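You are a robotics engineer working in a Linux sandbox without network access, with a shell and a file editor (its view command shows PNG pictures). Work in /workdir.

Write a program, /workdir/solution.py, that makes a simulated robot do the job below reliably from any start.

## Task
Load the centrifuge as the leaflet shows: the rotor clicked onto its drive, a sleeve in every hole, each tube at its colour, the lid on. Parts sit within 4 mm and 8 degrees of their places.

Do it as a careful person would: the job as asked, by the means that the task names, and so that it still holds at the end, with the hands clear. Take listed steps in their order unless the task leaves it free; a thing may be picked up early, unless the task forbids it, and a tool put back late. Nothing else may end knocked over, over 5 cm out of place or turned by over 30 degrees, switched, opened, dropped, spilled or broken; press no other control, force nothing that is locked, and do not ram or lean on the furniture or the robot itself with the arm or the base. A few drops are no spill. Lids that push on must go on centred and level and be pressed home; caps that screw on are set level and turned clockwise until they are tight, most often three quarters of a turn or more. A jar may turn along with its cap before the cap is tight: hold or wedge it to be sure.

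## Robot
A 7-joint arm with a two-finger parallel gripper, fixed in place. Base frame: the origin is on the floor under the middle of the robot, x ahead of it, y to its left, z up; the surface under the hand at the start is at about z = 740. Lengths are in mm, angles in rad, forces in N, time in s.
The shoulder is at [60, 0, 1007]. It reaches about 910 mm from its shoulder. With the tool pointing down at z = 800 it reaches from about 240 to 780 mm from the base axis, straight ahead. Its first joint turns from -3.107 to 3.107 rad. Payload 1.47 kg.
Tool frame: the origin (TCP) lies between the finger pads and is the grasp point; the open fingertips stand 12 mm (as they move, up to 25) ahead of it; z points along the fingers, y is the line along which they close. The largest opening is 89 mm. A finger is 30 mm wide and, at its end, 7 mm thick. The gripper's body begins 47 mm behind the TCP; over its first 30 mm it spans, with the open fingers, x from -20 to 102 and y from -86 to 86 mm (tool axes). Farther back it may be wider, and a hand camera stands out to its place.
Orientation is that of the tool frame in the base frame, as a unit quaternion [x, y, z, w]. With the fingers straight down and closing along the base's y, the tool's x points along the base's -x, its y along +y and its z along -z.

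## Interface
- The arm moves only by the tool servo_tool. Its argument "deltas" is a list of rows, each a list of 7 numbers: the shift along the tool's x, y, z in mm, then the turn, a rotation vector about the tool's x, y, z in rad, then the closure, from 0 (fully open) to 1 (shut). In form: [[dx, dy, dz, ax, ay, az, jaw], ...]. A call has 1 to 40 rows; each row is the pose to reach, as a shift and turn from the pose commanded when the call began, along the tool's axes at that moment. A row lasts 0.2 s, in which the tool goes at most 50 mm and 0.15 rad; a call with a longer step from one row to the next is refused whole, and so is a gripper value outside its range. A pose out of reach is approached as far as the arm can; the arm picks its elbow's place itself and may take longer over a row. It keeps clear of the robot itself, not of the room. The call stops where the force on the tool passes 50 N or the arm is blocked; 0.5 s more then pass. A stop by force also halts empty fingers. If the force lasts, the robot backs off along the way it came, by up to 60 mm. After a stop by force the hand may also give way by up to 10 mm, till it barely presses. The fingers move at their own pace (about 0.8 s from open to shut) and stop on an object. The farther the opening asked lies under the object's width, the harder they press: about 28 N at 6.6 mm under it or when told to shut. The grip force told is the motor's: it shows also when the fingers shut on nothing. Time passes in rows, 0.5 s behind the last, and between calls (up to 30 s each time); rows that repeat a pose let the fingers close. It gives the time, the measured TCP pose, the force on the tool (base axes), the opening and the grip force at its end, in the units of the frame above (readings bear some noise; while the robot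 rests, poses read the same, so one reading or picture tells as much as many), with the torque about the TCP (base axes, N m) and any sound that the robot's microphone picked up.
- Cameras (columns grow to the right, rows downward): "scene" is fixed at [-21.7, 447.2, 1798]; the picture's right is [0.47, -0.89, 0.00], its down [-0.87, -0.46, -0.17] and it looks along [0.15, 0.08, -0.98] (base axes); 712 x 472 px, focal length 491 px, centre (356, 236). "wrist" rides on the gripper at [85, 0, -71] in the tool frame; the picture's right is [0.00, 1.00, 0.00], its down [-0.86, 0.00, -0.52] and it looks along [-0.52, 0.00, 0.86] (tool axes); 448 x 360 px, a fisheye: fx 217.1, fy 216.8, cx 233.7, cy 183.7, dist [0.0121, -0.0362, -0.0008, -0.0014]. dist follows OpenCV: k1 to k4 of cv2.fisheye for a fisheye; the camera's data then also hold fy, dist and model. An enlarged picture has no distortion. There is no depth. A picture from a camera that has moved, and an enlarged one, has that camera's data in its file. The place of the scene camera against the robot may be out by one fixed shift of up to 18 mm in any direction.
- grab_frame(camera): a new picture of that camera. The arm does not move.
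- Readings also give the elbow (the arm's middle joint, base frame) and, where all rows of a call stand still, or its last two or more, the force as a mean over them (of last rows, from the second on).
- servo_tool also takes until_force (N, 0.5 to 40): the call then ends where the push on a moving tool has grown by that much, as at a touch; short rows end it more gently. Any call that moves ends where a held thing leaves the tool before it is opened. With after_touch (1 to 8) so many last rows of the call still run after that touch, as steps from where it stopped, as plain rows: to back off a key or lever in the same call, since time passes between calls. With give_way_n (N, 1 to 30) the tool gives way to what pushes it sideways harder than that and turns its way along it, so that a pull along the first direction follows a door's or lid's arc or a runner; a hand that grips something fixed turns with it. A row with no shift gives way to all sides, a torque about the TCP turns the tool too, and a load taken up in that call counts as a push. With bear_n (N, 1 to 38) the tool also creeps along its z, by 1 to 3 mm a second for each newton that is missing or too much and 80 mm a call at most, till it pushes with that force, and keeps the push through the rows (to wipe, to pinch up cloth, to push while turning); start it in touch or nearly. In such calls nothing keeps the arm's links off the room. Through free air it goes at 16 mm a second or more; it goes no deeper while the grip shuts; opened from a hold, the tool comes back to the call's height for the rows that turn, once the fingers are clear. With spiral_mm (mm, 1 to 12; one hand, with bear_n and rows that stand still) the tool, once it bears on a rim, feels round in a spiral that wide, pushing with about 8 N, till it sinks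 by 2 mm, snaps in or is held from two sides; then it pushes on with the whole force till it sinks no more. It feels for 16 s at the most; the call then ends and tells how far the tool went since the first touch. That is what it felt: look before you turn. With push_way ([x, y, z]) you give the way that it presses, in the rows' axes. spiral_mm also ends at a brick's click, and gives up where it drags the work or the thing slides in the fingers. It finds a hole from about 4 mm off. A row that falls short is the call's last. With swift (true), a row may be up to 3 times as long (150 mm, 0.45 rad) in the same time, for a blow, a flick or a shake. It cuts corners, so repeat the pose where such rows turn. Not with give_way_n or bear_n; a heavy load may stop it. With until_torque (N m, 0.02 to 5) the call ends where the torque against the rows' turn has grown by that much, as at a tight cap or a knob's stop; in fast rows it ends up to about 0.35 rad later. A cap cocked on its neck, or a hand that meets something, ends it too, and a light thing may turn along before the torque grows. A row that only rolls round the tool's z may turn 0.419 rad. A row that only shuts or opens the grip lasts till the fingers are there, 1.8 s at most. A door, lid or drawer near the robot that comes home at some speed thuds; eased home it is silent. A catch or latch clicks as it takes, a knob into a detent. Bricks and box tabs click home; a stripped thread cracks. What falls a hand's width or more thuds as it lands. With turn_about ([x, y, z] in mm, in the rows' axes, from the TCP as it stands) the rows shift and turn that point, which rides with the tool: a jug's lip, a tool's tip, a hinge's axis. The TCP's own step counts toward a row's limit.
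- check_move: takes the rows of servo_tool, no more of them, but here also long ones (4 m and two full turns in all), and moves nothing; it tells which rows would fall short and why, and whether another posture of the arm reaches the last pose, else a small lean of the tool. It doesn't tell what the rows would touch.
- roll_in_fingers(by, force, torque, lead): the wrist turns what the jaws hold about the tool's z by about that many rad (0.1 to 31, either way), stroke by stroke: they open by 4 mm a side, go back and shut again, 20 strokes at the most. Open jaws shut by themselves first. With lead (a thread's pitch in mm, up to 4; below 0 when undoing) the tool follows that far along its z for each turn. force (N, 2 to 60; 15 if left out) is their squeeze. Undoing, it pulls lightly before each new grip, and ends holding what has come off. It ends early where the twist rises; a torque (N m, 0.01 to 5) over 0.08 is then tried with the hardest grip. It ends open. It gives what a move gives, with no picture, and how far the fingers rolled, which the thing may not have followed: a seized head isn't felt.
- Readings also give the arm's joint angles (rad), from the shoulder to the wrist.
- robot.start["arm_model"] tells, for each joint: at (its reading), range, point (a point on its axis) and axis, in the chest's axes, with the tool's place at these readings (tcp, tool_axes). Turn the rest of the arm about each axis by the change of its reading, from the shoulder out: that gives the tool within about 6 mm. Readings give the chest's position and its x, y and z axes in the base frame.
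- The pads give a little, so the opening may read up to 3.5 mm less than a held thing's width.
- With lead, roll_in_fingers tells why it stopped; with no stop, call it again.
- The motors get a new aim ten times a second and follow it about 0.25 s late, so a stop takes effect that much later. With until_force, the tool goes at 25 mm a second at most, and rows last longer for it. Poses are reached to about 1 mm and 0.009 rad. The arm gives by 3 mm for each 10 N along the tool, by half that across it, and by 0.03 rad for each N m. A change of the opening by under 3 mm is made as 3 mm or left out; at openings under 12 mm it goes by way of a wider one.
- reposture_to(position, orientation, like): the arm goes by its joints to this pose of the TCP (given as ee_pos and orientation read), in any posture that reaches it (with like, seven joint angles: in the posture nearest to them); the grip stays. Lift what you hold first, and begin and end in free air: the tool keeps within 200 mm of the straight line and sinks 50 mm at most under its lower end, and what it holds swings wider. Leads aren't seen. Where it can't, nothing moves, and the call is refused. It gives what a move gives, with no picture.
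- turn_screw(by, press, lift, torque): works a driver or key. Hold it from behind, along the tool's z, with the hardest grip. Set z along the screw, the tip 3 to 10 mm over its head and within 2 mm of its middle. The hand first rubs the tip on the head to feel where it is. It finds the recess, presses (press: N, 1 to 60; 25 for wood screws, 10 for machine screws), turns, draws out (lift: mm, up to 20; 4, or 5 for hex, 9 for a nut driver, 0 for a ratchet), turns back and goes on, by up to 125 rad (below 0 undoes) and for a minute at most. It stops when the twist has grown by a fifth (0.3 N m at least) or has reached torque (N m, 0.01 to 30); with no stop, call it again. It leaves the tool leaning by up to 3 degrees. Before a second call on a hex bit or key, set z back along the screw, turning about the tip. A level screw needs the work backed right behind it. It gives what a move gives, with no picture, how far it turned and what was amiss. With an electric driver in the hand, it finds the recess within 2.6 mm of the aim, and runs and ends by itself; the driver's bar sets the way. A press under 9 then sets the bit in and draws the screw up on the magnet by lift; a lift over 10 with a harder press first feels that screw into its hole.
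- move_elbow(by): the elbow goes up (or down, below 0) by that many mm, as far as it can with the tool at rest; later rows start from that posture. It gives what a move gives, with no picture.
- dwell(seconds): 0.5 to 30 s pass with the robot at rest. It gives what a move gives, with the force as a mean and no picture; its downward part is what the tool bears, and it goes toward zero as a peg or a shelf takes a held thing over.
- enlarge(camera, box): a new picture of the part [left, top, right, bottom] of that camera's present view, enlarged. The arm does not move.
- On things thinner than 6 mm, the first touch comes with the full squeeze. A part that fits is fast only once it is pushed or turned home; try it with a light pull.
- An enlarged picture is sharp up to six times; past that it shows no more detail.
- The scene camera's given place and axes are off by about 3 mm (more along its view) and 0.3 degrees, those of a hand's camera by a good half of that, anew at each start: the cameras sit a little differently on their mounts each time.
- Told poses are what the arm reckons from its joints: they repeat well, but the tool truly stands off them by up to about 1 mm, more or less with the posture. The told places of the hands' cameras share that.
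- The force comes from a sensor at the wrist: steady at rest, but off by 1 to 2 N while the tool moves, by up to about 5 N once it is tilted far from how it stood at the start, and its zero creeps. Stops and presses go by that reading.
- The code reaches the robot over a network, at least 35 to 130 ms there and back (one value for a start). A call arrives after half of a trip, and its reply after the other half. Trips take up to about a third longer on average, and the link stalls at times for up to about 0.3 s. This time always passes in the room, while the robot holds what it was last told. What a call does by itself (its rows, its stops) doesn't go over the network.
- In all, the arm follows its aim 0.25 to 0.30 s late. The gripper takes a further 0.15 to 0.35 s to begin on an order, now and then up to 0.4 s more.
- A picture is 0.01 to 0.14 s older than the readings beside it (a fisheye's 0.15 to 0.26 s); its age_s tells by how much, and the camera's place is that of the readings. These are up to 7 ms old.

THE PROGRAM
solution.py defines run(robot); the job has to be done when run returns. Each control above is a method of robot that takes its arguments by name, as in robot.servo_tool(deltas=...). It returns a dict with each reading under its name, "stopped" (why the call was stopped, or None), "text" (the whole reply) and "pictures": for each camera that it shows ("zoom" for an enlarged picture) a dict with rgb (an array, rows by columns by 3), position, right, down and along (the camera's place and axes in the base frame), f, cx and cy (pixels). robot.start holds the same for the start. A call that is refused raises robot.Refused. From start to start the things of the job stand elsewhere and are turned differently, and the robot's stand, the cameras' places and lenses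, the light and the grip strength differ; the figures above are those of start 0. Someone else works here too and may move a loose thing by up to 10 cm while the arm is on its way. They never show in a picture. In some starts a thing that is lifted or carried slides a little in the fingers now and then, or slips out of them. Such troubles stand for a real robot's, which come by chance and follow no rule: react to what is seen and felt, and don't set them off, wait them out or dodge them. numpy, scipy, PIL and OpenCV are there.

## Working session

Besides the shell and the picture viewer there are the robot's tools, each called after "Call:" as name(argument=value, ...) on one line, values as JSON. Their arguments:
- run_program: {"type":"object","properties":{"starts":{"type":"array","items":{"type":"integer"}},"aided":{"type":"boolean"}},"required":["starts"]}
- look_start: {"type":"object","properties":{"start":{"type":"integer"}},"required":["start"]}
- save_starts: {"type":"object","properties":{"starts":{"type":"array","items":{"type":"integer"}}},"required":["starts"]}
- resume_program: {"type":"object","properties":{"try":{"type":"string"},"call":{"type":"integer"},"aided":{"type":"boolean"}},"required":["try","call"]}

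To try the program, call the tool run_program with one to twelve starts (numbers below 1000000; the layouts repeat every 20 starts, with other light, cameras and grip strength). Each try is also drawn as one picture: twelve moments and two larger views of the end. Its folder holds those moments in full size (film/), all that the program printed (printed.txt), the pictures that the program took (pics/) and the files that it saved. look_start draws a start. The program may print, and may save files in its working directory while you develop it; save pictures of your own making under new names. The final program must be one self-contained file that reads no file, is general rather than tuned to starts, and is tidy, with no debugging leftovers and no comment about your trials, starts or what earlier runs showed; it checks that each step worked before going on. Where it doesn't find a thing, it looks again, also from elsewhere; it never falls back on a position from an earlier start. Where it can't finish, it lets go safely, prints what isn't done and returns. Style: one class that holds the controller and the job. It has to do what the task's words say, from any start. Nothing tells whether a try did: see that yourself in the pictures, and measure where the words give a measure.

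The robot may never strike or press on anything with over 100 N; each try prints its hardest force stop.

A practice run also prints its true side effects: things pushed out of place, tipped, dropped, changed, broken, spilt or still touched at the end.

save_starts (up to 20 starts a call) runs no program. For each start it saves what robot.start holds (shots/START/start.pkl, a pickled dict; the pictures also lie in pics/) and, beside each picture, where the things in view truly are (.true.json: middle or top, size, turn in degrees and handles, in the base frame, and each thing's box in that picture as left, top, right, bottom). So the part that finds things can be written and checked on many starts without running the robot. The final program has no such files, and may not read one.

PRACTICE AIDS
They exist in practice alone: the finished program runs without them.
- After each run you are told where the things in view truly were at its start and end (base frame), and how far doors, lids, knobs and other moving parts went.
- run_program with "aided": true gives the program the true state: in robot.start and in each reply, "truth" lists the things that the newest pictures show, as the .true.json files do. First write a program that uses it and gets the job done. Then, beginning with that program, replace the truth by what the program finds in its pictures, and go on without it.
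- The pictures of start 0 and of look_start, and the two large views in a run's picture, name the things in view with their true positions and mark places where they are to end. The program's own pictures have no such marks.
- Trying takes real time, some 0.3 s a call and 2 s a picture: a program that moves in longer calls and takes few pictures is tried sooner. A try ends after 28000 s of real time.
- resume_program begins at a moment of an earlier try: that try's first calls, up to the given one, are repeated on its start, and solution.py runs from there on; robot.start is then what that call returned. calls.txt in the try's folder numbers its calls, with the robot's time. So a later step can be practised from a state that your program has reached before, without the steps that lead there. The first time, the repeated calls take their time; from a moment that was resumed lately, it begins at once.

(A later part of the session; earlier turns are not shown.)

```bash
cd /workdir && ls && cat build.sh && cat src/10_head.py
```

```text
__pycache__
base.py
build.sh
dev.py
ed.py
keep
mont.py
pics
rec.py
runs
shots
solution.py
src
start0
sumlog.sh
tmp
vdev.py
#!/bin/bash
# build.sh dev [extra.py] | final
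cd /workdir
if [ "$1" = final ]; then cat src/10_head.py src/20_vision.py src/30_robot.py > solution.py
else cat src/10_head.py src/20_vision.py src/30_robot.py src/dev_wrap.py $2 > solution.py; fi
python3 -m py_compile solution.py && wc -l solution.py
"""Load a bench centrifuge: the rotor, six sleeves, six tubes by colour, the lid.

Things are found by fitting their known outlines to the edges in enlarged wrist pictures.
A thing's pose is the middle of its top and axes whose z runs from the top to the foot.
Lengths are in mm, angles in rad, forces in N, all in the base frame unless noted.
"""
import cv2
import numpy as np
from scipy.spatial.transform import Rotation

X, Y, Z = np.eye(3)
UP = Z
UPRIGHT = np.diag([1.0, -1.0, -1.0])
TABLE = 740.0
COLOURS = ("red", "yellow", "blue")                      # in the leaflet's order
RODS = ("sleeve",) + COLOURS
NAMES = dict(rotor="rotor", sleeve="sleeve", lid="lid", **{colour: colour + " tube" for colour in COLOURS})
HUES = {"red": (-1.0, 14.0), "yellow": (50.0, 13.0), "blue": (223.0, 18.0)}     # middle, half width

BOWL_TOP, BOWL_INNER, BOWL_OUTER = TABLE + 112.0, 89.3, 95.6
KEY_TOP, KEY_HALF = TABLE + 93.0, (5.5, 2.5)             # the flat end of the drive
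HOLE_CIRCLE, HOLE_BELOW, HOLE_TILT, RING_RADII = 50.0, 9.0, np.radians(25.0), (12.2, 16.0)
LID_PROFILE = np.array([[95.0, 66.0], [95.0, 64.0], [84.0, 36.0]])     # radius, depth
RACK_DEPTH = 26.0

# head: the radius that the fingers take; pinch: how far under the top they take it;
# rest: the height of the top where it stands at first; seat: where it is loaded (for
# sleeves and tubes over the rotor's face); mouth: where their foot enters.
SLEEVE = dict(length=62.0, head=13.0, head_length=12.0, body=10.5, pinch=6.0, rest=TABLE + 64.0,
              seat=12.0, mouth=0.0, bore=8.1, foot=2.5, channel="dark")
TUBE = dict(length=82.0, head=8.8, head_length=15.5, body=7.8, pinch=9.0, rest=TABLE + 86.0,
            seat=34.5, mouth=12.0, band=27.5, foot=6.0, channel="colour")
SHAPES = dict(
    sleeve=SLEEVE, red=TUBE, yellow=TUBE, blue=TUBE,
    rotor=dict(length=42.0, head=15.0, body=82.0, pinch=9.0, rest=TABLE + 42.0, seat=TABLE + 117.0,
               entry=20.0, channel="chroma"),
    lid=dict(length=74.0, head=13.0, body=95.0, pinch=8.0, rest=TABLE + 74.0, seat=TABLE + 179.0,
             entry=7.0, channel="dark"),
    bowl=dict(length=112.0, body=100.0, rest=BOWL_TOP, channel="bright"),
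    key=dict(rest=KEY_TOP, channel="colour"))

FULL_OPENING, FINGER_TIP, FINGER_HALF_WIDTH = 89.0, 24.5, 15.0
PAD_INSET = 7.0                                          # a thing is pinched this far inside the pads' edges
CAMERA_PLACE, CAMERA_PITCH = np.array([85.0, 0.0, -71.0]), 0.544      # in the tool frame
COLUMN_RADIUS = 80.0                                     # the robot's own foot
HOVER = 40.0                                             # last look, over a grasp
LEAD_IN = 22.0                                           # last look, before a foot enters its place
SPINS = np.linspace(-np.pi, np.pi, 24, endpoint=False)


# ---------------------------------------------------------------- geometry

def unit(v):
    v = np.asarray(v, float)
    return v / np.maximum(np.linalg.norm(v, axis=-1, keepdims=True), 1e-9)


def dot(a, b):
    return np.sum(a * b, axis=-1, keepdims=True)


def across(v, axis):
    """The part of v that is square to a unit axis."""
    return v - dot(v, axis) * axis


def heading(angle):
    angle = np.asarray(angle, float)
    return np.stack([np.cos(angle), np.sin(angle), np.zeros_like(angle)], -1)


def bearing(v):
    return np.arctan2(v[..., 1], v[..., 0])


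def apart(a, b):
    """Distance seen from above."""
    return np.linalg.norm((a - b)[..., :2], axis=-1)


def at_height(point, z):
    return np.array([point[0], point[1], z])


def turn(vector):
    vector = np.array(vector, float)
    return Rotation.from_rotvec(vector.reshape(-1, 3)).as_matrix().reshape(vector.shape + (3,))


def turn_vector(matrix):
    return Rotation.from_matrix(matrix).as_rotvec()


def angle_between(a, b):
    return float(np.arccos(np.clip(a @ b, -1, 1)))


def frame(z, x):
    """Axes with this z, and x as near to the given one as it can be."""
    z = unit(z)
    x = unit(across(x, z))
    return np.stack(np.broadcast_arrays(x, np.cross(z, x), z), -1)


def lattice(*axes):
    return np.stack(np.meshgrid(*axes, indexing="ij"), -1).reshape(-1, len(axes)).astype(float)


def span(half, step):
    return np.linspace(-half, half, 2 * round(half / step) + 1)


def thing(kind, top, axes=UPRIGHT, sunk=0.0):
    """sunk: how much of its length is hidden in a hole."""
    return dict(kind=kind, top=np.array(top, float), axes=np.array(axes, float), sunk=sunk)


def hole_frame(top, axes, index):
    """A hole of a rotor at this pose: its middle in the face, and axes whose z points into it."""
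    out = heading(index * np.pi / 3)
    into = out * np.sin(HOLE_TILT) + Z * np.cos(HOLE_TILT)
    return top + axes @ (out * HOLE_CIRCLE + Z * HOLE_BELOW), axes @ frame(into, out)


def sunk_by(part, depth):
    """The same pose, farther along its own axis."""
    return dict(part, top=part["top"] + depth * part["axes"][:, 2])


def seat_in(rotor, kind, index):
    """Where a sleeve or tube sits in a hole of the rotor."""
    shape = SHAPES[kind]
    hole = thing(kind, *hole_frame(rotor["top"], rotor["axes"], index), shape["length"] - shape["seat"] + shape["mouth"])
    return sunk_by(hole, -shape["seat"])


def cylinders(part):
    """A thing as cylinders: (top, axis, length, radius)."""
    shape, top, axis = SHAPES[part["kind"]], part["top"], part["axes"][:, 2]
    if part["kind"] in RODS:
        return [(top, axis, shape["head_length"], shape["head"]),
                (top, axis, shape["length"] - part["sunk"], shape["body"])]
    if part["kind"] == "rotor":
        faces = [hole_frame(top, part["axes"], index) for index in range(6)]
        return [(top, axis, shape["length"], shape["head"])] + [(at, hole[:, 2], 12.0, 33.0) for at, hole in faces]
    if part["kind"] == "lid":
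        return [(top, axis, 22.0, shape["head"]), (top + 21.0 * axis, axis, 53.0, 40.0),
                (top + 26.0 * axis, axis, 48.0, shape["body"])]
    return [(top, axis, shape["length"], shape["body"], BOWL_INNER)]


def gap_to(points, top, axis, length, radius, hollow=-np.inf):
    """How far points lie outside a cylinder."""
    offsets = points - top
    depth = offsets @ axis
    out = np.sqrt(np.maximum(np.einsum("...i,...i", offsets, offsets) - depth ** 2, 0))
    side = np.maximum(out - radius, hollow - out)
    end = np.abs(depth - length / 2) - length / 2
    return np.hypot(np.maximum(side, 0), np.maximum(end, 0)) + np.minimum(np.maximum(side, end), 0)


def hull_of(cylinder, margin):
    top, axis, length, radius = cylinder[:4]
    ring = heading(np.linspace(0, 2 * np.pi, 16)) @ frame(axis, [0.6, 0.7, 0.1]).T * (radius + margin)
    return np.vstack([top + ring - margin * axis, top + ring + length * axis])


def finger_tip(opening):
    """The fingers swing on 55 mm links, so their tips draw back as they open."""
    return FINGER_TIP - 55.0 + np.sqrt(55.0 ** 2 - (opening / 2 - 9.0) ** 2)


def hand_points(opening):
    """Points on the hand in the tool frame, and how much more room than a fingertip each needs."""
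    pad, tip, width = opening / 2, finger_tip(opening), span(FINGER_HALF_WIDTH, 5.0)
    groups = [(lattice(width, [pad, pad + 7.0], tip - np.arange(0, 19, 6)), 0.0),
              (lattice(width, [pad + 11.5], tip - np.arange(18, 43, 6)), 0.0),
              (lattice(width[::2], [pad + 17.0], [tip - 47.0]), 2.0),
              (lattice(width[::2], [pad + 29.0], [tip - 58.0]), 4.0),
              (lattice([-20, 0, 20], [0, 25, 50, pad + 42.0], [-47.0, -77.0]), 6.0),
              (lattice([45, 70, 86, 102], [0, 18], [-47.0, -77.0]), 6.0),
              (lattice([0], [0], [-130.0, -190.0, -250.0]), 75.0)]
    points = np.vstack([group * [1, side, 1] for group, _ in groups for side in (-1, 1)])
    return points, np.concatenate([np.full(2 * len(group), room) for group, room in groups])


def hand_hulls(opening):
    """Convex pieces of the hand that hide things from its camera, in the tool frame."""
    pad, tip = opening / 2, finger_tip(opening)
    width = [-FINGER_HALF_WIDTH - 1, FINGER_HALF_WIDTH + 1]
    pieces = [lattice(width, [pad - 0.8, pad + 8.5], [tip + 1.0, tip - 45.0]),
              lattice(width, [pad, pad + 13.0], [tip - 16.0, tip - 45.0]),
              np.vstack([lattice(width, [pad, pad + 19.0], [tip - 39.0]), lattice(width, [8.0, pad + 55.0], [-55.0])]),
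              lattice([-25.0, 25.0], [0.0, 50.0], [-44.0, -60.0])]
    return [piece * [1, side, 1] for piece in pieces for side in (-1, 1)]


def grip_on(kind, pitch, offset):
    """A thing's pose in the tool frame, pinched at this x with the tool pitched against it."""
    axes = turn(-pitch * Y)
    return thing(kind, np.array([offset, 0.0, FINGER_TIP - PAD_INSET]) - SHAPES[kind]["pinch"] * axes[:, 2], axes)


def centred(grip):
    """The fingers keep a thing's axis midway between them."""
    return thing(grip["kind"], grip["top"] * [1, 0, 1], frame(grip["axes"][:, 2] * [1, 0, 1], grip["axes"][:, 0]))


def finger_reach(grip):
    """How far down a held thing the fingers' farthest corner lies."""
    corners = lattice([-FINGER_HALF_WIDTH, FINGER_HALF_WIDTH], [0.0], [FINGER_TIP])
    return ((corners - grip["top"]) @ grip["axes"][:, 2]).max()


def tool_poses(grip, goal, spins):
    """The tool's poses that have a gripped thing at a goal, spun about its axis by these angles."""
    axes = goal["axes"] @ turn(np.outer(spins, Z)) @ grip["axes"].T
    return goal["top"] - axes @ grip["top"], axes


# ---------------------------------------------------------------- the arm's joints

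def arm_of(start):
    model, origin, chest = start["arm_model"], np.array(start["chest position"]), np.array(start["chest axes"])
    return dict(at=np.array(model["at"]), range=np.array(model["range"]), pivots=origin + model["point"] @ chest,
                shafts=unit(model["axis"] @ chest), tcp=origin + model["tcp"] @ chest,
                tool=Rotation.from_matrix((model["tool_axes"] @ chest).T).as_matrix())


def forward(arm, joints):
    """For rows of joint angles: the tool's place and axes, and each joint's pivot and shaft."""
    axes, shift, pivots, shafts = np.tile(np.eye(3), (len(joints), 1, 1)), np.zeros(3), [], []
    for pivot, shaft, angles in zip(arm["pivots"], arm["shafts"], (joints - arm["at"]).T):
        pivots.append(axes @ pivot + shift)
        shafts.append(axes @ shaft)
        axes = axes @ turn(np.outer(angles, shaft))
        shift = pivots[-1] - axes @ pivot
    return axes @ arm["tcp"] + shift, axes @ arm["tool"], np.stack(pivots, 1), np.stack(shafts, 1)


def solve(arm, positions, axes):
    """Joint angles for tool poses, the elbow upright, and their margin to limits (below 0: out of reach)."""
    joints = np.tile([0.0, 0.1, 0.0, 1.6, 0.0, 1.4, 0.0], (len(positions), 1))
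    joints[:, 0] = bearing(positions - arm["pivots"][0])
    joints[:, 6] = joints[:, 0] - bearing(axes[..., 0] + axes[..., 1] @ turn(Z * np.pi / 2))
    for _ in range(20):
        tcp, tool, pivots, shafts = forward(arm, joints)
        error = np.hstack([(positions - tcp) / 300, turn_vector(axes @ tool.swapaxes(1, 2))])
        slopes = np.concatenate([np.cross(shafts, tcp[:, None] - pivots) / 300, shafts], -1)
        slopes[:, 2] = 0
        step = (slopes @ np.linalg.solve(slopes.swapaxes(1, 2) @ slopes + 1e-3 * np.eye(6), error[..., None]))[..., 0]
        joints += step / np.maximum(np.abs(step).max(1, keepdims=True) / 0.5, 1)
    joints = (joints + np.pi) % (2 * np.pi) - np.pi
    margins = np.column_stack([joints - arm["range"][:, 0] - 0.1, arm["range"][:, 1] - joints - 0.1,
                               joints[:, 3] - 0.65, np.abs(joints[:, 5]) - 0.05, 2.0 - np.abs(joints[:, 4])])
    return joints, np.where(np.linalg.norm(error, axis=1) < 3e-3, margins.min(1), -1.0)
```

```bash
cd /workdir && cat src/20_vision.py
```

```text
# ---------------------------------------------------------------- pictures

def project(view, points):
    d = points - view["position"]
    scale = view["f"] / np.maximum(d @ view["along"], 1.0)
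    return np.stack([view["cx"] + scale * (d @ view["right"]),
                     view["cy"] + scale * (d @ view["down"])], -1)


def sample(image, pixels):
    grid = (pixels.reshape(-1, pixels.shape[-2], 2) - 0.5).astype(np.float32)
    values = cv2.remap(image, grid, None, cv2.INTER_LINEAR, borderMode=cv2.BORDER_REPLICATE)
    return values.reshape(pixels.shape[:-1] + image.shape[2:])


def develop(picture):
    """Add to a picture the maps that the finders use."""
    view = dict(picture)
    rgb = cv2.GaussianBlur(np.asarray(picture["rgb"], np.float32), (0, 0), 0.7)
    high, low = rgb.max(2), rgb.min(2)
    grey = (high - low < 0.22 * high) & (high > 70) & (high < 250)
    white = np.median(rgb[grey], axis=0) if grey.mean() > 0.03 else np.full(3, 140.0)
    rgb = (rgb * white.mean() / white / 255).astype(np.float32)
    hue, saturation, value = cv2.split(cv2.cvtColor(rgb, cv2.COLOR_RGB2HSV))
    vivid = np.clip((saturation - 0.17) / 0.17, 0, 1) * np.clip((value - 0.08) / 0.08, 0, 1)
    for name, (middle, width) in HUES.items():
        view[name] = vivid * np.clip((width + 3 - np.abs((hue - middle + 180) % 360 - 180)) / 6, 0, 1)
    view.update(colour=rgb, bright=rgb.mean(2), dark=-rgb.mean(2), chroma=value * saturation,
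                free=np.pad(np.ones_like(hue)[3:-3, 3:-3], 3))
    return view


def masked(view, hulls):
    """The view without what lies behind these convex things."""
    free = view["free"].copy()
    for corners in hulls:
        cv2.fillConvexPoly(free, cv2.convexHull(project(view, corners).astype(np.int32)), 0)
    return dict(view, free=free)


# An outline is (points, tangents, outward, seen), each for a batch of poses.

def arc(centre, u, v, radius, angles, outward=1.0, seen=True):
    cos, sin = np.cos(angles)[:, None], np.sin(angles)[:, None]
    u, v = u[..., None, :], v[..., None, :]
    points = centre[:, None] + radius * (cos * u + sin * v)
    if np.isscalar(outward):
        outward = outward * (cos * u + sin * v)
    return stroke(points, cos * v - sin * u, outward, seen)


def circle(centre, axes, radius, count, outward=1.0, seen=True):
    angles = np.linspace(0, 2 * np.pi, count, endpoint=False)
    return arc(centre, axes[..., 0], axes[..., 1], radius, angles, outward, seen)


def stroke(points, tangents, outward, seen=True):
    return (points, np.broadcast_to(tangents, points.shape), np.broadcast_to(outward, points.shape),
            np.broadcast_to(seen, points.shape[:-1]))


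def join(pieces):
    return tuple(np.concatenate(part, 1) for part in zip(*pieces))


def rod_outline(part, top, axis, eye):
    shape, sunk = SHAPES[part["kind"]], part["sunk"]
    length, head, body, foot = shape["length"], shape["head"], shape["body"], shape["foot"]
    depth, side = dot(eye - top, axis), across(eye - top, axis)
    distance, u = np.linalg.norm(side, axis=-1, keepdims=True), unit(side)
    v = np.cross(axis, u)
    half = np.linspace(-1.25, 1.25, 14)
    pieces = [arc(top + 0.4 * axis, u * np.sign(depth), v, head, half, -axis[:, None])]
    if "bore" in shape:
        pieces.append(circle(top, np.stack([u, v], -1), shape["bore"], 20, seen=depth < -0.15 * distance))
    lower = []
    if "band" in shape:
        lower += [arc(top + level * axis, u, v, radius, half, seen=level < length - sunk)
                  for level, radius in ((shape["head_length"], head), (shape["band"], body))]
    end = top + (length - foot) * axis
    points, tangents, _, _ = arc(end, u * np.sign(length - depth), v, body - foot, half)
    sight = unit(points - eye)
    out = unit(np.cross(sight, tangents))
    out = out * np.sign(dot(out, axis[:, None]))
    lower.append(stroke(points + foot * out, tangents, out, not sunk))
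    for radius, steps in ((body, np.linspace(shape["head_length"] + 4, length - max(sunk, 8.0), 12)),
                          (head, np.linspace(1.5, shape["head_length"] - 1.5, 4))):
        lean = np.minimum(radius / distance, 1.0)
        for sign in (-1, 1):
            out = (lean * u + sign * np.sqrt(1 - lean ** 2) * v)[:, None]
            lower.append(stroke(top[:, None] + steps[:, None] * axis[:, None] + radius * out, axis[:, None], out,
                                (steps <= length - sunk) & (steps[-1] > steps[0])))
    points, tangents, outward, seen = join(lower)
    level = dot(points - top[:, None], axis[:, None])
    for rim in (0.0, shape["head_length"]):                  # what the head hides
        share = (level - rim) / np.maximum(level - depth[:, None], 1e-6)
        miss = np.linalg.norm(across(points + share * (eye - points) - top[:, None], axis[:, None]), axis=-1)
        seen = seen & ((miss > head + 0.2) | (share[..., 0] <= 1e-6) | (share[..., 0] >= 1))
    return join(pieces + [(points, tangents, outward, seen)])


def rotor_outline(top, axes):
    holes = [hole_frame(top, axes, index) for index in range(6)]
    return join([circle(middle, hole, radius, 20, outward) for middle, hole in holes
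                 for radius, outward in zip(RING_RADII, (-1.0, 1.0))])


def lid_outline(top, axes, eye):
    """The knob's top, and the dome where the sight grazes it."""
    _, tangents, outward, _ = circle(top, axes, 1.0, 90)
    axis, (radii, depths) = axes[:, None, :, 2], LID_PROFILE.T
    slopes = (radii - dot((eye - top)[:, None], outward)) / (depths - dot((eye - top)[:, None], axis))
    widest = slopes.argmax(-1)[..., None]
    dome = top[:, None] + radii[widest] * outward + depths[widest] * axis
    knob = circle(top, axes, SHAPES["lid"]["head"], 36)
    in_front = dot(knob[2], unit(eye - top)[:, None])[..., 0] > 0.1
    return join([stroke(dome, tangents, outward), stroke(*knob[:3], ~in_front)])


def key_outline(top, axes):
    pieces = []
    for along, other in ((0, 1), (1, 0)):
        steps = np.linspace(-0.8, 0.8, round(3 * KEY_HALF[along]))[:, None] * KEY_HALF[along]
        for sign in (-1, 1):
            tangent, out = axes[:, None, :, along], sign * axes[:, None, :, other]
            pieces.append(stroke(top[:, None] + steps * tangent + KEY_HALF[other] * out, tangent, out))
    return join(pieces)


def outline_of(part, eye, changes, basis):
    """A thing's outline after each of these changes: a shift and a turn about its top, along basis."""
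    top = part["top"] + changes[:, :3] @ basis.T
    axes = turn(changes[:, 3:] @ basis.T) @ part["axes"]
    if part["kind"] in RODS:
        return rod_outline(part, top, axes[..., 2], eye)
    if part["kind"] == "bowl":
        return join([circle(top, axes, BOWL_OUTER, 90), circle(top, axes, BOWL_INNER, 90, outward=-1.0)])
    if part["kind"] == "lid":
        return lid_outline(top, axes, eye)
    return rotor_outline(top, axes) if part["kind"] == "rotor" else key_outline(top, axes)


def changed(part, change, basis):
    return dict(part, top=part["top"] + basis @ change[:3], axes=turn(basis @ change[3:]) @ part["axes"])


def flatten(view, outline):
    """An outline in the picture: pixels, outward normals and which of them can be seen."""
    points, tangents, outward, seen = outline
    pixels = project(view, points)
    normals = unit(project(view, points + 0.1 * tangents) - pixels)[..., ::-1] * [1, -1]
    normals = normals * np.sign(dot(project(view, points + 0.1 * outward) - pixels, normals))
    return pixels, normals, seen & (sample(view["free"], pixels) > 0.99)


def contrast(inside, outside, image):
    """A one-channel map is higher inside a thing; a colour picture only differs there."""
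    return inside - outside if image.ndim == 2 else np.linalg.norm(inside - outside, axis=-1) / 1.5


def search(view, part, changes, blur, basis=np.eye(3)):
    """The thing after that one of these changes which lays its outline on the most edges."""
    image = cv2.GaussianBlur(view[SHAPES[part["kind"]]["channel"]], (0, 0), blur)
    pixels, normals, seen = flatten(view, outline_of(part, view["position"], changes, basis))
    step = contrast(sample(image, pixels - blur * normals), sample(image, pixels + blur * normals), image)
    merit = (np.tanh(step / 0.08) * seen).sum(1) / (seen.sum(1) + 0.2 * seen.shape[1])
    return changed(part, changes[merit.argmax()], basis)


def fit(view, part, spread, reach=5.0, basis=np.eye(3), start=None):
    """Lay a thing's outline on the edges within reach (pixels), held to its pose by spread.

    The result's "support" is the share of the outline in view that lies on an edge.
    """
    image, spread = view[SHAPES[part["kind"]]["channel"]], np.maximum(spread, 1e-4)
    change, nudge = np.zeros(6), np.array([1e-2] * 3 + [1e-4] * 3)
    if start is not None:
        change = np.r_[(start["top"] - part["top"]) @ basis, turn_vector(start["axes"] @ part["axes"].T) @ basis]
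    for reach in np.maximum(reach * 0.65 ** np.arange(6), 2.0):
        nearby = np.vstack([change, change + np.diag(nudge)])
        pixels, normals, seen = flatten(view, outline_of(part, view["position"], nearby, basis))
        slope = dot(pixels[1:] - pixels[0], normals[0])[..., 0].T / nudge
        offsets = np.arange(-reach - 1, reach + 1.01, 0.25)
        profile = sample(image, pixels[0, :, None] + offsets[:, None] * normals[0, :, None])
        step, offsets = contrast(profile[:, :-6], profile[:, 6:], image), offsets[3:-3]
        peaks = np.zeros(step.shape, bool)
        peaks[:, 1:-1] = (step[:, 1:-1] >= step[:, :-2]) & (step[:, 1:-1] > step[:, 2:])
        merit = peaks * np.tanh(step / 0.05) * np.exp(-0.5 * (offsets / reach) ** 2)
        best = np.clip(merit.argmax(1), 1, len(offsets) - 2)
        before, peak, after = (step[np.arange(len(best)), best + k] for k in (-1, 0, 1))
        shift = offsets[best] + 0.125 * np.clip((after - before) / (2 * peak - before - after + 1e-9), -1, 1)
        found = seen[0] & (merit.max(1) > 0) & (peak > 0.012) & (np.abs(slope[:, :3]).max(1) < 50)
        move = np.zeros(6)
        for _ in range(5):
            weight = found * np.tanh(np.abs(peak) / 0.04) / (1 + ((shift - slope @ move) / (0.35 * reach)) ** 2)
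            move = np.linalg.solve(slope.T @ (weight[:, None] * slope) + np.diag(spread ** -2),
                                   slope.T @ (weight * shift) - change / spread ** 2)
        change = change + move
    scale = view["f"] / np.linalg.norm(part["top"] - view["position"])
    on_edge = found & (np.abs(shift - slope @ move) < max(0.9, 0.4 * scale))
    return dict(changed(part, change, basis), support=on_edge.sum() / max(seen[0].sum(), 0.22 * len(found)))


def paint(view, channel, points):
    """A map's values at those of the points that are in view; None if they are too few."""
    pixels = project(view, points)[None]
    free = sample(view["free"], pixels)[0] > 0.99
    return sample(view[channel], pixels)[0][free] if free.mean() > 0.3 else None


def face_points(part, radii):
    rings = np.vstack([radius * heading(np.linspace(0, 2 * np.pi, 12, endpoint=False)) for radius in radii])
    return part["top"] + rings @ part["axes"].T


def has_its_top(view, part):
    """A sleeve's top is an even grey ring round a much darker bore; a tube's has its colour."""
    if part["kind"] != "sleeve":
        cap = paint(view, part["kind"], face_points(part, (2.0, 4.5, 6.5)))
        return cap is not None and cap.mean() > 0.6
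    ring = paint(view, "colour", face_points(part, (10.0, 11.0)))
    bore = paint(view, "bright", face_points(part, (2.0, 5.0)))
    if ring is None or bore is None:
        return False
    low, middle, high = np.percentile(ring.mean(1), [15, 50, 85])
    return np.percentile(bore, 85) < 0.55 * low and high < 2.6 * low and np.median(np.ptp(ring, axis=1)) < 0.21 * middle


def footprint(view, pitch):
    """A level grid over the part of the table that the picture shows."""
    rows, columns = view["free"].shape
    corners = lattice([-view["cx"], columns - view["cx"]], [-view["cy"], rows - view["cy"]]) / view["f"]
    rays = view["along"] + corners @ np.array([view["right"], view["down"]])
    rays = rays[:, :2] / np.maximum(-rays[:, 2:], 0.3)
    ends = view["position"][:2] + np.vstack([rays * (view["position"][2] - z) for z in (TABLE, BOWL_TOP)])
    middle = np.median(ends, axis=0)
    low, high = np.maximum(ends.min(0), middle - 350 * pitch), np.minimum(ends.max(0), middle + 350 * pitch)
    xs, ys = (np.arange(a, b, pitch) for a, b in zip(low, high))
    return lattice(xs, ys, [0.0]).reshape(len(xs), len(ys), 3)


def from_above(view, channel, grid, z):
    """A map as seen straight from above at one height, and where it is in view."""
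    pixels = project(view, grid + z * UP)
    return sample(view[channel], pixels), sample(view["free"], pixels)


def roundness(view, channel, grid, z, radius):
    """For each place, the share of a circle round it on which the map rises inward."""
    plane, free = from_above(view, channel, grid, z)
    pitch = grid[1, 0, 0] - grid[0, 0, 0]
    slopes = np.gradient(cv2.GaussianBlur(plane, (0, 0), 0.8))
    size = np.hypot(*slopes) + 0.012
    reach = np.arange(-int(radius / pitch) - 3, int(radius / pitch) + 4)
    offsets = np.meshgrid(reach, reach, indexing="ij")
    distance = np.hypot(*offsets) + 1e-6
    ring = np.exp(-0.5 * ((distance - radius / pitch) / 0.8) ** 2)
    return sum(cv2.filter2D(slope * free / size, -1, -ring * offset / distance / ring.sum(),
                            borderType=cv2.BORDER_CONSTANT) for slope, offset in zip(slopes, offsets))


def peaks_of(score, grid, least, count):
    tops = np.argwhere((score >= cv2.dilate(score, np.ones((11, 11), np.uint8))) & (score > least))
    return [grid[i, j] for i, j in sorted(tops, key=lambda ij: -score[ij[0], ij[1]])[:count]]


def find_round(view, kind):
    """The bowl, or the rotor or lid where it stands on the table; None if it is not in the picture."""
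    shape, grid = SHAPES[kind], footprint(view, 2.0)
    if kind == "bowl":
        score = (roundness(view, "dark", grid, BOWL_TOP, BOWL_INNER)
                 + roundness(view, "bright", grid, BOWL_TOP, BOWL_OUTER)) / 2
    else:
        score = roundness(view, "dark", grid, shape["rest"], shape["head"])
    found = []
    for place in peaks_of(score, grid, 0.18, 25):
        part = thing(kind, place + shape["rest"] * UP)
        spins = span(np.pi / 6, 0.04) if kind == "rotor" else [0]
        part = search(view, part, lattice(span(4, 2), span(4, 2), [0], [0], [0], spins), 1.5)
        found.append(fit(view, part, [4, 4, 2, 0, 0, 0.05 * (kind == "rotor")], 4.0))
    best = max(found, key=lambda part: part["support"], default=None)
    return best if best is not None and best["support"] > 0.6 else None


def find_standing(view, kinds):
    """Sleeves and tubes that stand upright, on the table or in the rack."""
    grid, found = footprint(view, 1.0), []
    for kind in kinds:
        shape = SHAPES[kind]
        if kind == "sleeve":
            score = (roundness(view, "dark", grid, shape["rest"], shape["bore"])
                     + roundness(view, "dark", grid, shape["rest"], shape["head"])) / 2
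        else:
            plane, free = from_above(view, kind, grid, shape["rest"])
            score = roundness(view, kind, grid, shape["rest"], shape["head"]) * cv2.blur(plane * free, (11, 11))
        for place in peaks_of(score.astype(np.float32), grid, 0.2, 14):
            part = thing(kind, place + shape["rest"] * UP, sunk=RACK_DEPTH)
            part = search(view, part, lattice(span(3, 1), span(3, 1), [0], [0], [0], [0]), 1.2)
            part = fit(view, part, [3, 3, 1.5 if kind == "sleeve" else 0.5, 0, 0, 0], 4.0)
            if part["support"] > 0.56 and has_its_top(view, part):
                found.append(part)
    return distinct(found)


def distinct(parts):
    """Of sightings of one thing, the best."""
    kept = []
    for part in sorted(parts, key=lambda part: -part["support"]):
        if all(apart(middle_of(part), middle_of(other)) > 14.0 for other in kept):
            kept.append(part)
    return kept


def middle_of(part):
    return part["top"] + part["axes"][:, 2] * SHAPES[part["kind"]]["length"] / 2


def with_bar_along_x(view, rotor):
    """The white bar on the knob shows how the rotor's slot lies."""
    options = [dict(rotor, axes=rotor["axes"] @ turn(Z * index * np.pi / 3)) for index in range(3)]
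    steps = np.array([-8.0, -6.5, -5.0, 5.0, 6.5, 8.0])[:, None]
    return max(options, key=lambda option: sample(
        view["bright"], project(view, option["top"] + steps * option["axes"][:, 0])[None]).mean())


def ring_colours(view, rotor):
    """Each hole's colour; opposite holes share one."""
    votes = np.zeros((3, len(COLOURS)))
    for index in range(6):
        ring = face_points(thing("rotor", *hole_frame(rotor["top"], rotor["axes"], index)), [np.mean(RING_RADII)])
        votes[index % 3] += [sample(view[name], project(view, ring)[None]).mean() for name in COLOURS]
    return [COLOURS[votes[index % 3].argmax()] for index in range(6)]
```

```bash
cd /workdir && sed -n 1,330p src/30_robot.py
```

```text
# ---------------------------------------------------------------- the robot and its job

class CentrifugeLoader:
    """Moves the arm, keeps track of what it has seen, and does the leaflet's steps.

    A step that goes wrong raises RuntimeError; load() then tries it again.
    """

    def __init__(self, robot):
        self.robot = robot
        self.arm = arm_of(robot.start)
        self.lens = robot.start["pictures"]["wrist"]
        self.camera_error = np.zeros(3)          # the camera's true place less its told one, in the tool frame
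        self.jaw = 0.0
        self.shunned = []                        # poses that the arm would not go to, or that did not serve
        self.bowl = self.key = self.rotor = None
        self.loose, self.loaded = [], []         # things seen on the bench, things in the rotor
        self.held = self.origin = None           # the thing in the fingers (tool frame), and where it stood
        self.note(robot.start)
        self.aim = (self.position, self.axes)    # the pose last commanded

    # ------------------------------------------------------------ moving

    def note(self, reply):
        self.position = np.array(reply["ee_pos"], float)
        self.axes = Rotation.from_quat(reply["orientation"]).as_matrix()
        self.width = reply["grip_width"]
        return reply

    def arrived(self, reply, position, axes):
        """Take in the reply to a move, and make sure that a held thing is still there."""
        self.note(reply)
        self.aim = (self.position, self.axes) if reply["stopped"] else (position, axes)
        if self.held is not None and self.width < 2 * SHAPES[self.held["kind"]]["head"] - 6.0:
            self.held = None
            raise RuntimeError("it left the fingers")
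        return reply

    def move(self, position, axes=None, step=40.0, **options):
        """Go in a straight line, at most step mm a row."""
        start, start_axes = self.aim
        axes = start_axes if axes is None else axes
        shift, twist = (position - start) @ start_axes, turn_vector(start_axes.T @ axes)
        count = min(int(max(np.linalg.norm(shift) / step, np.linalg.norm(twist) / 0.12)) + 1, 40)
        rows = [np.r_[np.r_[shift, twist] * (row + 1) / count, self.jaw].tolist() for row in range(count)]
        return self.arrived(self.robot.servo_tool(deltas=rows, **options), position, axes)

    def glide(self, position, axes=None):
        """A move through free air, which has to get there."""
        reply = self.move(position, axes)
        if np.linalg.norm(self.position - position) > 6.0:
            raise RuntimeError(f"the arm fell short ({reply['stopped']})")

    def set_opening(self, opening):
        self.jaw = float(np.clip(1 - opening / FULL_OPENING, 0, 1))
        self.arrived(self.robot.servo_tool(deltas=[[0.0] * 6 + [self.jaw]] * 3), *self.aim)

    def carrying_height(self, grip):
        """The TCP's height at which the hand, and what it holds, pass over everything."""
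        highest = max([BOWL_TOP] + [part["top"][2] for part in self.loaded])
        return highest + 60.0 + (0.0 if grip is None else SHAPES[grip["kind"]]["length"] - 10.0)

    def rise(self):
        height = self.carrying_height(self.held)
        if self.position[2] < height - 5.0:
            self.glide(at_height(self.aim[0], height))

    def travel(self, position, axes):
        """Go up, across by the joints into an easy posture, and down to a pose."""
        self.rise()
        high = at_height(position, max(position[2], self.carrying_height(self.held)))
        joints, _ = solve(self.arm, high[None], axes[None])
        try:
            reply = self.robot.reposture_to(position=high.tolist(), like=joints[0].tolist(),
                                            orientation=Rotation.from_matrix(axes).as_quat().tolist())
        except self.robot.Refused as refusal:
            self.shunned.append((position, axes))
            raise RuntimeError(f"the arm would not go there ({refusal})") from refusal
        self.arrived(reply, high, axes)
        if np.linalg.norm(self.position - position) > 2.0:
            self.glide(position, axes)

    # ------------------------------------------------------------ choosing poses

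    def obstacles(self):
        things = [part for part in [self.bowl, self.rotor] + self.loose + self.loaded if part is not None]
        column = (at_height(self.arm["pivots"][0], TABLE), UP, 400.0, COLUMN_RADIUS)
        return [column] + [cylinder for part in things for cylinder in cylinders(part)]

    def ease(self, stages, axes):
        """The joints' margin for tool poses, each through these stages of positions in one posture."""
        joints, margins = zip(*(solve(self.arm, positions, axes) for positions in stages))
        ease = np.where(np.ptp(joints, axis=0).max(1) < 1.2, np.min(margins, axis=0), -1.0)
        for position, shunned_axes in self.shunned:
            alike = np.linalg.norm(axes - shunned_axes, axis=(1, 2)) < 0.7
            ease[alike & (apart(stages[-1], position) < 30.0)] = -1.0
        return ease

    def best_pose(self, grip, goal, spins, approach, opening):
        """The best of the tool's poses that have a gripped thing at a goal, which they reach by this last shift.

        Gives its merit too: below 0 it will not do, and from 5 on the hand and the joints have room.
        """
        positions, axes = tool_poses(grip, goal, spins)
        points, room = hand_points(opening)
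        points = positions[:, None] + points @ axes.swapaxes(1, 2)
        points = np.stack([points - back * unit(approach) for back in (0.0, 12.0, 30.0)])
        gaps = points[..., 2] - TABLE
        for cylinder in self.obstacles():
            if apart(cylinder[0], goal["top"]) < 170.0 + cylinder[3]:
                gaps = np.minimum(gaps, gap_to(points, *cylinder))
        clearance = (gaps - room).min((0, 2))
        before = positions - approach
        ease = self.ease([positions, before, before * [1, 1, 0] + self.carrying_height(grip) * UP], axes)
        merit = np.minimum(clearance, 30.0 * ease)
        wrist = np.abs(turn_vector(axes @ self.axes.T)[:, 2])
        tilt = np.arccos(np.clip(-axes[:, 2, 2], -1, 1))
        best = np.argmax(np.minimum(merit, 5.0) + 0.1 * np.minimum(clearance, 12.0) - 2.0 * tilt - 0.05 * wrist)
        return merit[best], positions[best], axes[best]

    def plan_placing(self, grip, goal):
        """The pose in which the fingers let go of a thing at a goal, and its merit."""
        shape = SHAPES[grip["kind"]]
        if grip["kind"] in RODS:
            goal = sunk_by(goal, -self.free_fall(grip) - 2.0)
        spins = [0.0, np.pi] if grip["kind"] == "rotor" else SPINS
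        return self.best_pose(grip, goal, spins, (goal["sunk"] + LEAD_IN) * goal["axes"][:, 2], 2 * shape["head"] + 6.0)

    @staticmethod
    def free_fall(grip):
        """A sleeve or tube slides the last bit home by itself, so that the fingers stay clear."""
        shape = SHAPES[grip["kind"]]
        return max(1.5, shape["mouth"] + finger_reach(grip) + 2.5 - shape["seat"])

    def plan_grasp(self, part, goal):
        """The grip, and the tool's pose for it, that suit both where a thing is and where it goes."""
        kind, options = part["kind"], []
        pitches = (-0.2, 0.0, -0.44, 0.2, 0.44, -0.65, 0.65) if kind in RODS else (0.0, 0.2, 0.44, 0.65, -0.44)
        for pitch in pitches:
            grip = grip_on(kind, pitch, np.clip(-20.0 * np.sin(pitch), -8.0, 8.0))
            merit, position, axes = self.best_pose(grip, part, SPINS, -HOVER * UP, 2 * SHAPES[kind]["head"] + 14.0)
            if kind != "rotor":
                merit = min(merit, self.plan_placing(grip, goal)[0])
            options.append((merit, self.in_tool(part, position, axes), position, axes))
            if merit > 3.5:
                break
        return max(options, key=lambda option: option[0])

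    @staticmethod
    def in_tool(part, position, axes):
        return thing(part["kind"], (part["top"] - position) @ axes, axes.T @ part["axes"])

    def in_base(self, grip):
        return thing(grip["kind"], self.position + self.axes @ grip["top"], self.axes @ grip["axes"])

    # ------------------------------------------------------------ looking

    def look(self, point, half_width):
        """An enlarged wrist picture of so many mm round a point."""
        self.arrived(self.robot.dwell(seconds=0.5), *self.aim)
        up, right, ahead = ((point - self.position) @ self.axes - CAMERA_PLACE) @ turn(-CAMERA_PITCH * Y)
        lens, (rows, columns) = self.lens, self.lens["rgb"].shape[:2]
        centre = [lens["cx"], lens["cy"]] + lens["f"] * np.arctan2(np.hypot(up, right), ahead) * unit([right, -up])
        half = np.clip(lens["f"] * np.arctan(half_width / np.linalg.norm([up, right, ahead])), 38, 140)
        centre = np.clip(centre, half, [columns - half, rows - half])
        box = np.r_[centre - half, centre + half].round().astype(int).tolist()
        picture = dict(self.robot.enlarge(camera="wrist", box=box)["pictures"]["zoom"])
        picture["position"] = picture["position"] + self.axes @ self.camera_error
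        return masked(develop(picture), [self.position + hull @ self.axes.T for hull in hand_hulls(self.width)])

    def go_over(self, point, height, spins=SPINS[::2], offset=0.0):
        """Bring the hand so high over a point, at this x of the tool, leaning no more than it must."""
        outward = bearing(point - self.arm["pivots"][0])
        leans, spins = lattice([0.0, 0.2, 0.4, 0.6, 0.8], spins).T
        axes = frame(np.sin(leans)[:, None] * heading(outward) - np.cos(leans)[:, None] * UP, heading(outward + spins))
        positions = point - axes @ [offset, 0.0, height]
        ease = self.ease([positions], axes)
        ease[apart(positions, self.arm["pivots"][0]) < COLUMN_RADIUS + 120.0] = -1.0
        wrist = np.abs(turn_vector(axes @ self.axes.T)[:, 2])
        best = np.argmax(10.0 * np.minimum(ease, 0.1) - leans - 0.02 * wrist)
        if ease[best] < 0:
            return False
        self.travel(positions[best], axes[best])
        return True

    def view_over(self, place):
        """A wide picture of a place on the bench; None where the arm cannot take one."""
        point = at_height(place, TABLE + 60.0)
        try:
            return self.look(point, 205.0) if self.go_over(point, 300.0, offset=20.0) else None
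        except RuntimeError:
            return None

    def find_bowl(self):
        """Look first where the scene camera points, then all round the robot."""
        scene = self.robot.start["pictures"]["scene"]
        first = scene["position"] + scene["along"] * (TABLE - scene["position"][2]) / scene["along"][2]
        others = [reach * heading(angle) for reach in (420.0, 640.0) for angle in span(1.8, 0.45)]
        for place in [first] + sorted(others, key=lambda place: apart(place, first)):
            view = self.view_over(place)
            self.bowl = None if view is None else find_round(view, "bowl")
            if self.bowl is not None:
                return
        raise RuntimeError("the centrifuge was not found")

    def measure_bowl(self):
        """The rim, seen with the hand turned three ways, gives its middle and the camera's true place."""
        rows, seen = [0.1 * np.eye(5)[2:]], [np.zeros(3)]
        for spin in (-2.0, 2.0, 0.0):
            if self.go_over(self.bowl["top"], 120.0, [spin]):
                view = self.look(self.bowl["top"], 118.0)
                rim = search(view, self.bowl, lattice(span(8, 2), span(8, 2), span(6, 3), [0], [0], [0]), 1.5)
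                rim = fit(view, rim, [5, 5, 5, 0, 0, 0])
                if rim["support"] > 0.6:
                    rows.append(np.hstack([np.eye(3)[:, :2], -self.axes]))
                    seen.append(rim["top"] - BOWL_TOP * UP)
        if len(rows) < 3:
            raise RuntimeError("the centrifuge's rim was not seen well")
        answer = np.linalg.lstsq(np.vstack(rows), np.concatenate(seen), rcond=None)[0]
        self.bowl, self.camera_error = thing("bowl", at_height(answer, BOWL_TOP)), self.camera_error + answer[2:]

    def measure_key(self):
        """How the flat end of the drive lies."""
        key = thing("key", at_height(self.bowl["top"], KEY_TOP))
        for spin in (0.0, 1.2, -1.2):
            if self.go_over(key["top"], 130.0, [spin], CAMERA_PLACE[0]):
                view = self.look(key["top"], 30.0)
                turned = search(view, key, lattice(span(2, 0.5), span(2, 0.5), [0], [0], [0], span(1.6, 0.08)), 2.0)
                turned = fit(view, turned, [1, 1, 3, 0, 0, 0.1])
                if turned["support"] > 0.6:
                    self.key = dict(key, axes=turned["axes"])
                    return
        raise RuntimeError("the drive was not seen well")

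    def look_over(self, place):
        """Renew what is known of the things round a place."""
        view = self.view_over(place)
        if view is None:
            return
        wanted = ("lid",) if self.rotor is not None else ("lid", "rotor")
        found = find_standing(view, RODS) + [find_round(view, kind) for kind in wanted]
        found = [part for part in found if part is not None and apart(part["top"], self.bowl["top"]) > BOWL_OUTER]
        self.loose = distinct(found + [part for part in self.loose if apart(part["top"], place) > 115.0])

    def survey(self, turned=0.0):
        """Look over the bench all round the bowl."""
        outward = bearing(self.bowl["top"] - self.arm["pivots"][0])
        for angle in np.arange(6) * np.pi / 3 + turned:
            self.look_over(self.bowl["top"] + 230.0 * heading(outward + angle))

    def look_closely(self, part):
        """A thing as seen from just over it; None if it is not where it was."""
        kind, shape = part["kind"], SHAPES[part["kind"]]
        view = self.look(middle_of(part), 60.0 if kind in RODS else shape["body"] + 25.0)
        spins = span(0.12, 0.04) if kind == "rotor" else [0]
        part = search(view, part, lattice(span(7, 1), span(7, 1), [0], [0], [0], spins), 2.0)
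        part = fit(view, part, [3, 3, 2 if kind == "sleeve" else 0.5, 0, 0, 0.05 * (kind == "rotor")], 6.0)
        if part["support"] < 0.5 or kind in RODS and not has_its_top(view, part):
            return None
        return with_bar_along_x(view, part) if kind == "rotor" else part

    def measure_held(self, view):
        """How the held thing lies in the fingers; it may have slid or swung there."""
        part = self.in_base(centred(self.held))
        spin = 0.03 * (part["kind"] == "rotor")
        slid = search(view, part, lattice(span(6, 1.5), [0], span(6, 1.5), [0], span(0.24, 0.04), [0]), 2.5, self.axes)
        options = [fit(view, part, [3, 0.5, 3, 0.01, 0.1, spin], 6.0, self.axes, start) for start in (part, slid)]
        best = options[1] if options[1]["support"] > options[0]["support"] + 0.05 else options[0]
        if best["support"] > 0.45:
            self.held = self.in_tool(best, self.position, self.axes)
        return best["support"] > 0.45

    def rotor_in(self, view, rod):
        """The loaded rotor as it lies in this picture, in which one more sleeve or tube is in the way."""
        knob = (self.rotor["top"], -UP, 22.0, SHAPES["rotor"]["head"])
        hidden = [knob] + [cylinder for part in self.loaded + [rod] for cylinder in cylinders(part)]
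        seen = fit(masked(view, [hull_of(cylinder, 1.0) for cylinder in hidden]), self.rotor, [1.5, 1.5, 1.5, 0, 0, 0.01])
        return seen if seen["support"] > 0.5 else self.rotor

    # ------------------------------------------------------------ taking things

    def choose(self, kind, goal):
        """A thing of this kind that the hand can take, and the plan for it."""
        for turned in (None, 0.0, np.pi / 6):
            if turned is not None:
                self.survey(turned)
            parts = [part for part in self.loose if part["kind"] == kind]
            for part in sorted(parts, key=lambda part: -part["support"]):
                merit, grip, position, axes = self.plan_grasp(part, goal)
                if merit > 0:
                    return part, grip, position, axes
        raise LookupError(f"no {NAMES[kind]} was found within reach")

    def pick_up(self, kind, goal):
        part, grip, position, axes = self.choose(kind, goal)
        self.loose = [other for other in self.loose if other is not part]
        diameter = 2 * SHAPES[kind]["head"]
        self.rise()
        self.set_opening(diameter + 14.0)
        self.travel(position + HOVER * UP, axes)
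        seen = self.look_closely(part)
        if seen is None:
            self.shunned.append((position, axes))
            self.look_over(part["top"])
            raise RuntimeError("it is not where it was")
        position = position + seen["top"] - part["top"]
        if apart(seen["top"], part["top"]) > 1.5:
            self.glide(position + 0.7 * HOVER * UP)
        self.move(position, step=12.0, until_force=5.0)
        if self.position[2] > position[2] + 3.0:
            self.shunned.append((position, axes))
            self.glide(position + HOVER * UP)
            self.set_opening(FULL_OPENING)
            self.look_over(part["top"])
            raise RuntimeError("the fingers touched something on the way down")
        self.set_opening(0.0)
        if abs(self.width - diameter + 0.5) > 3.0:
            self.set_opening(diameter + 14.0)
            self.look_over(part["top"])
            raise RuntimeError("the fingers did not get it")
        self.origin, self.held = seen, centred(self.in_tool(seen, self.position, self.axes))
        self.move(self.aim[0] + 35.0 * UP, step=12.0)
        self.rise()

    def let_go(self, way):
        """Open the fingers a little and draw them back along the way they came."""
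        opening, self.held = 2 * SHAPES[self.held["kind"]]["head"] + 7.0, None
        self.set_opening(opening)
        self.move(self.aim[0] - 45.0 * way, step=15.0)
```

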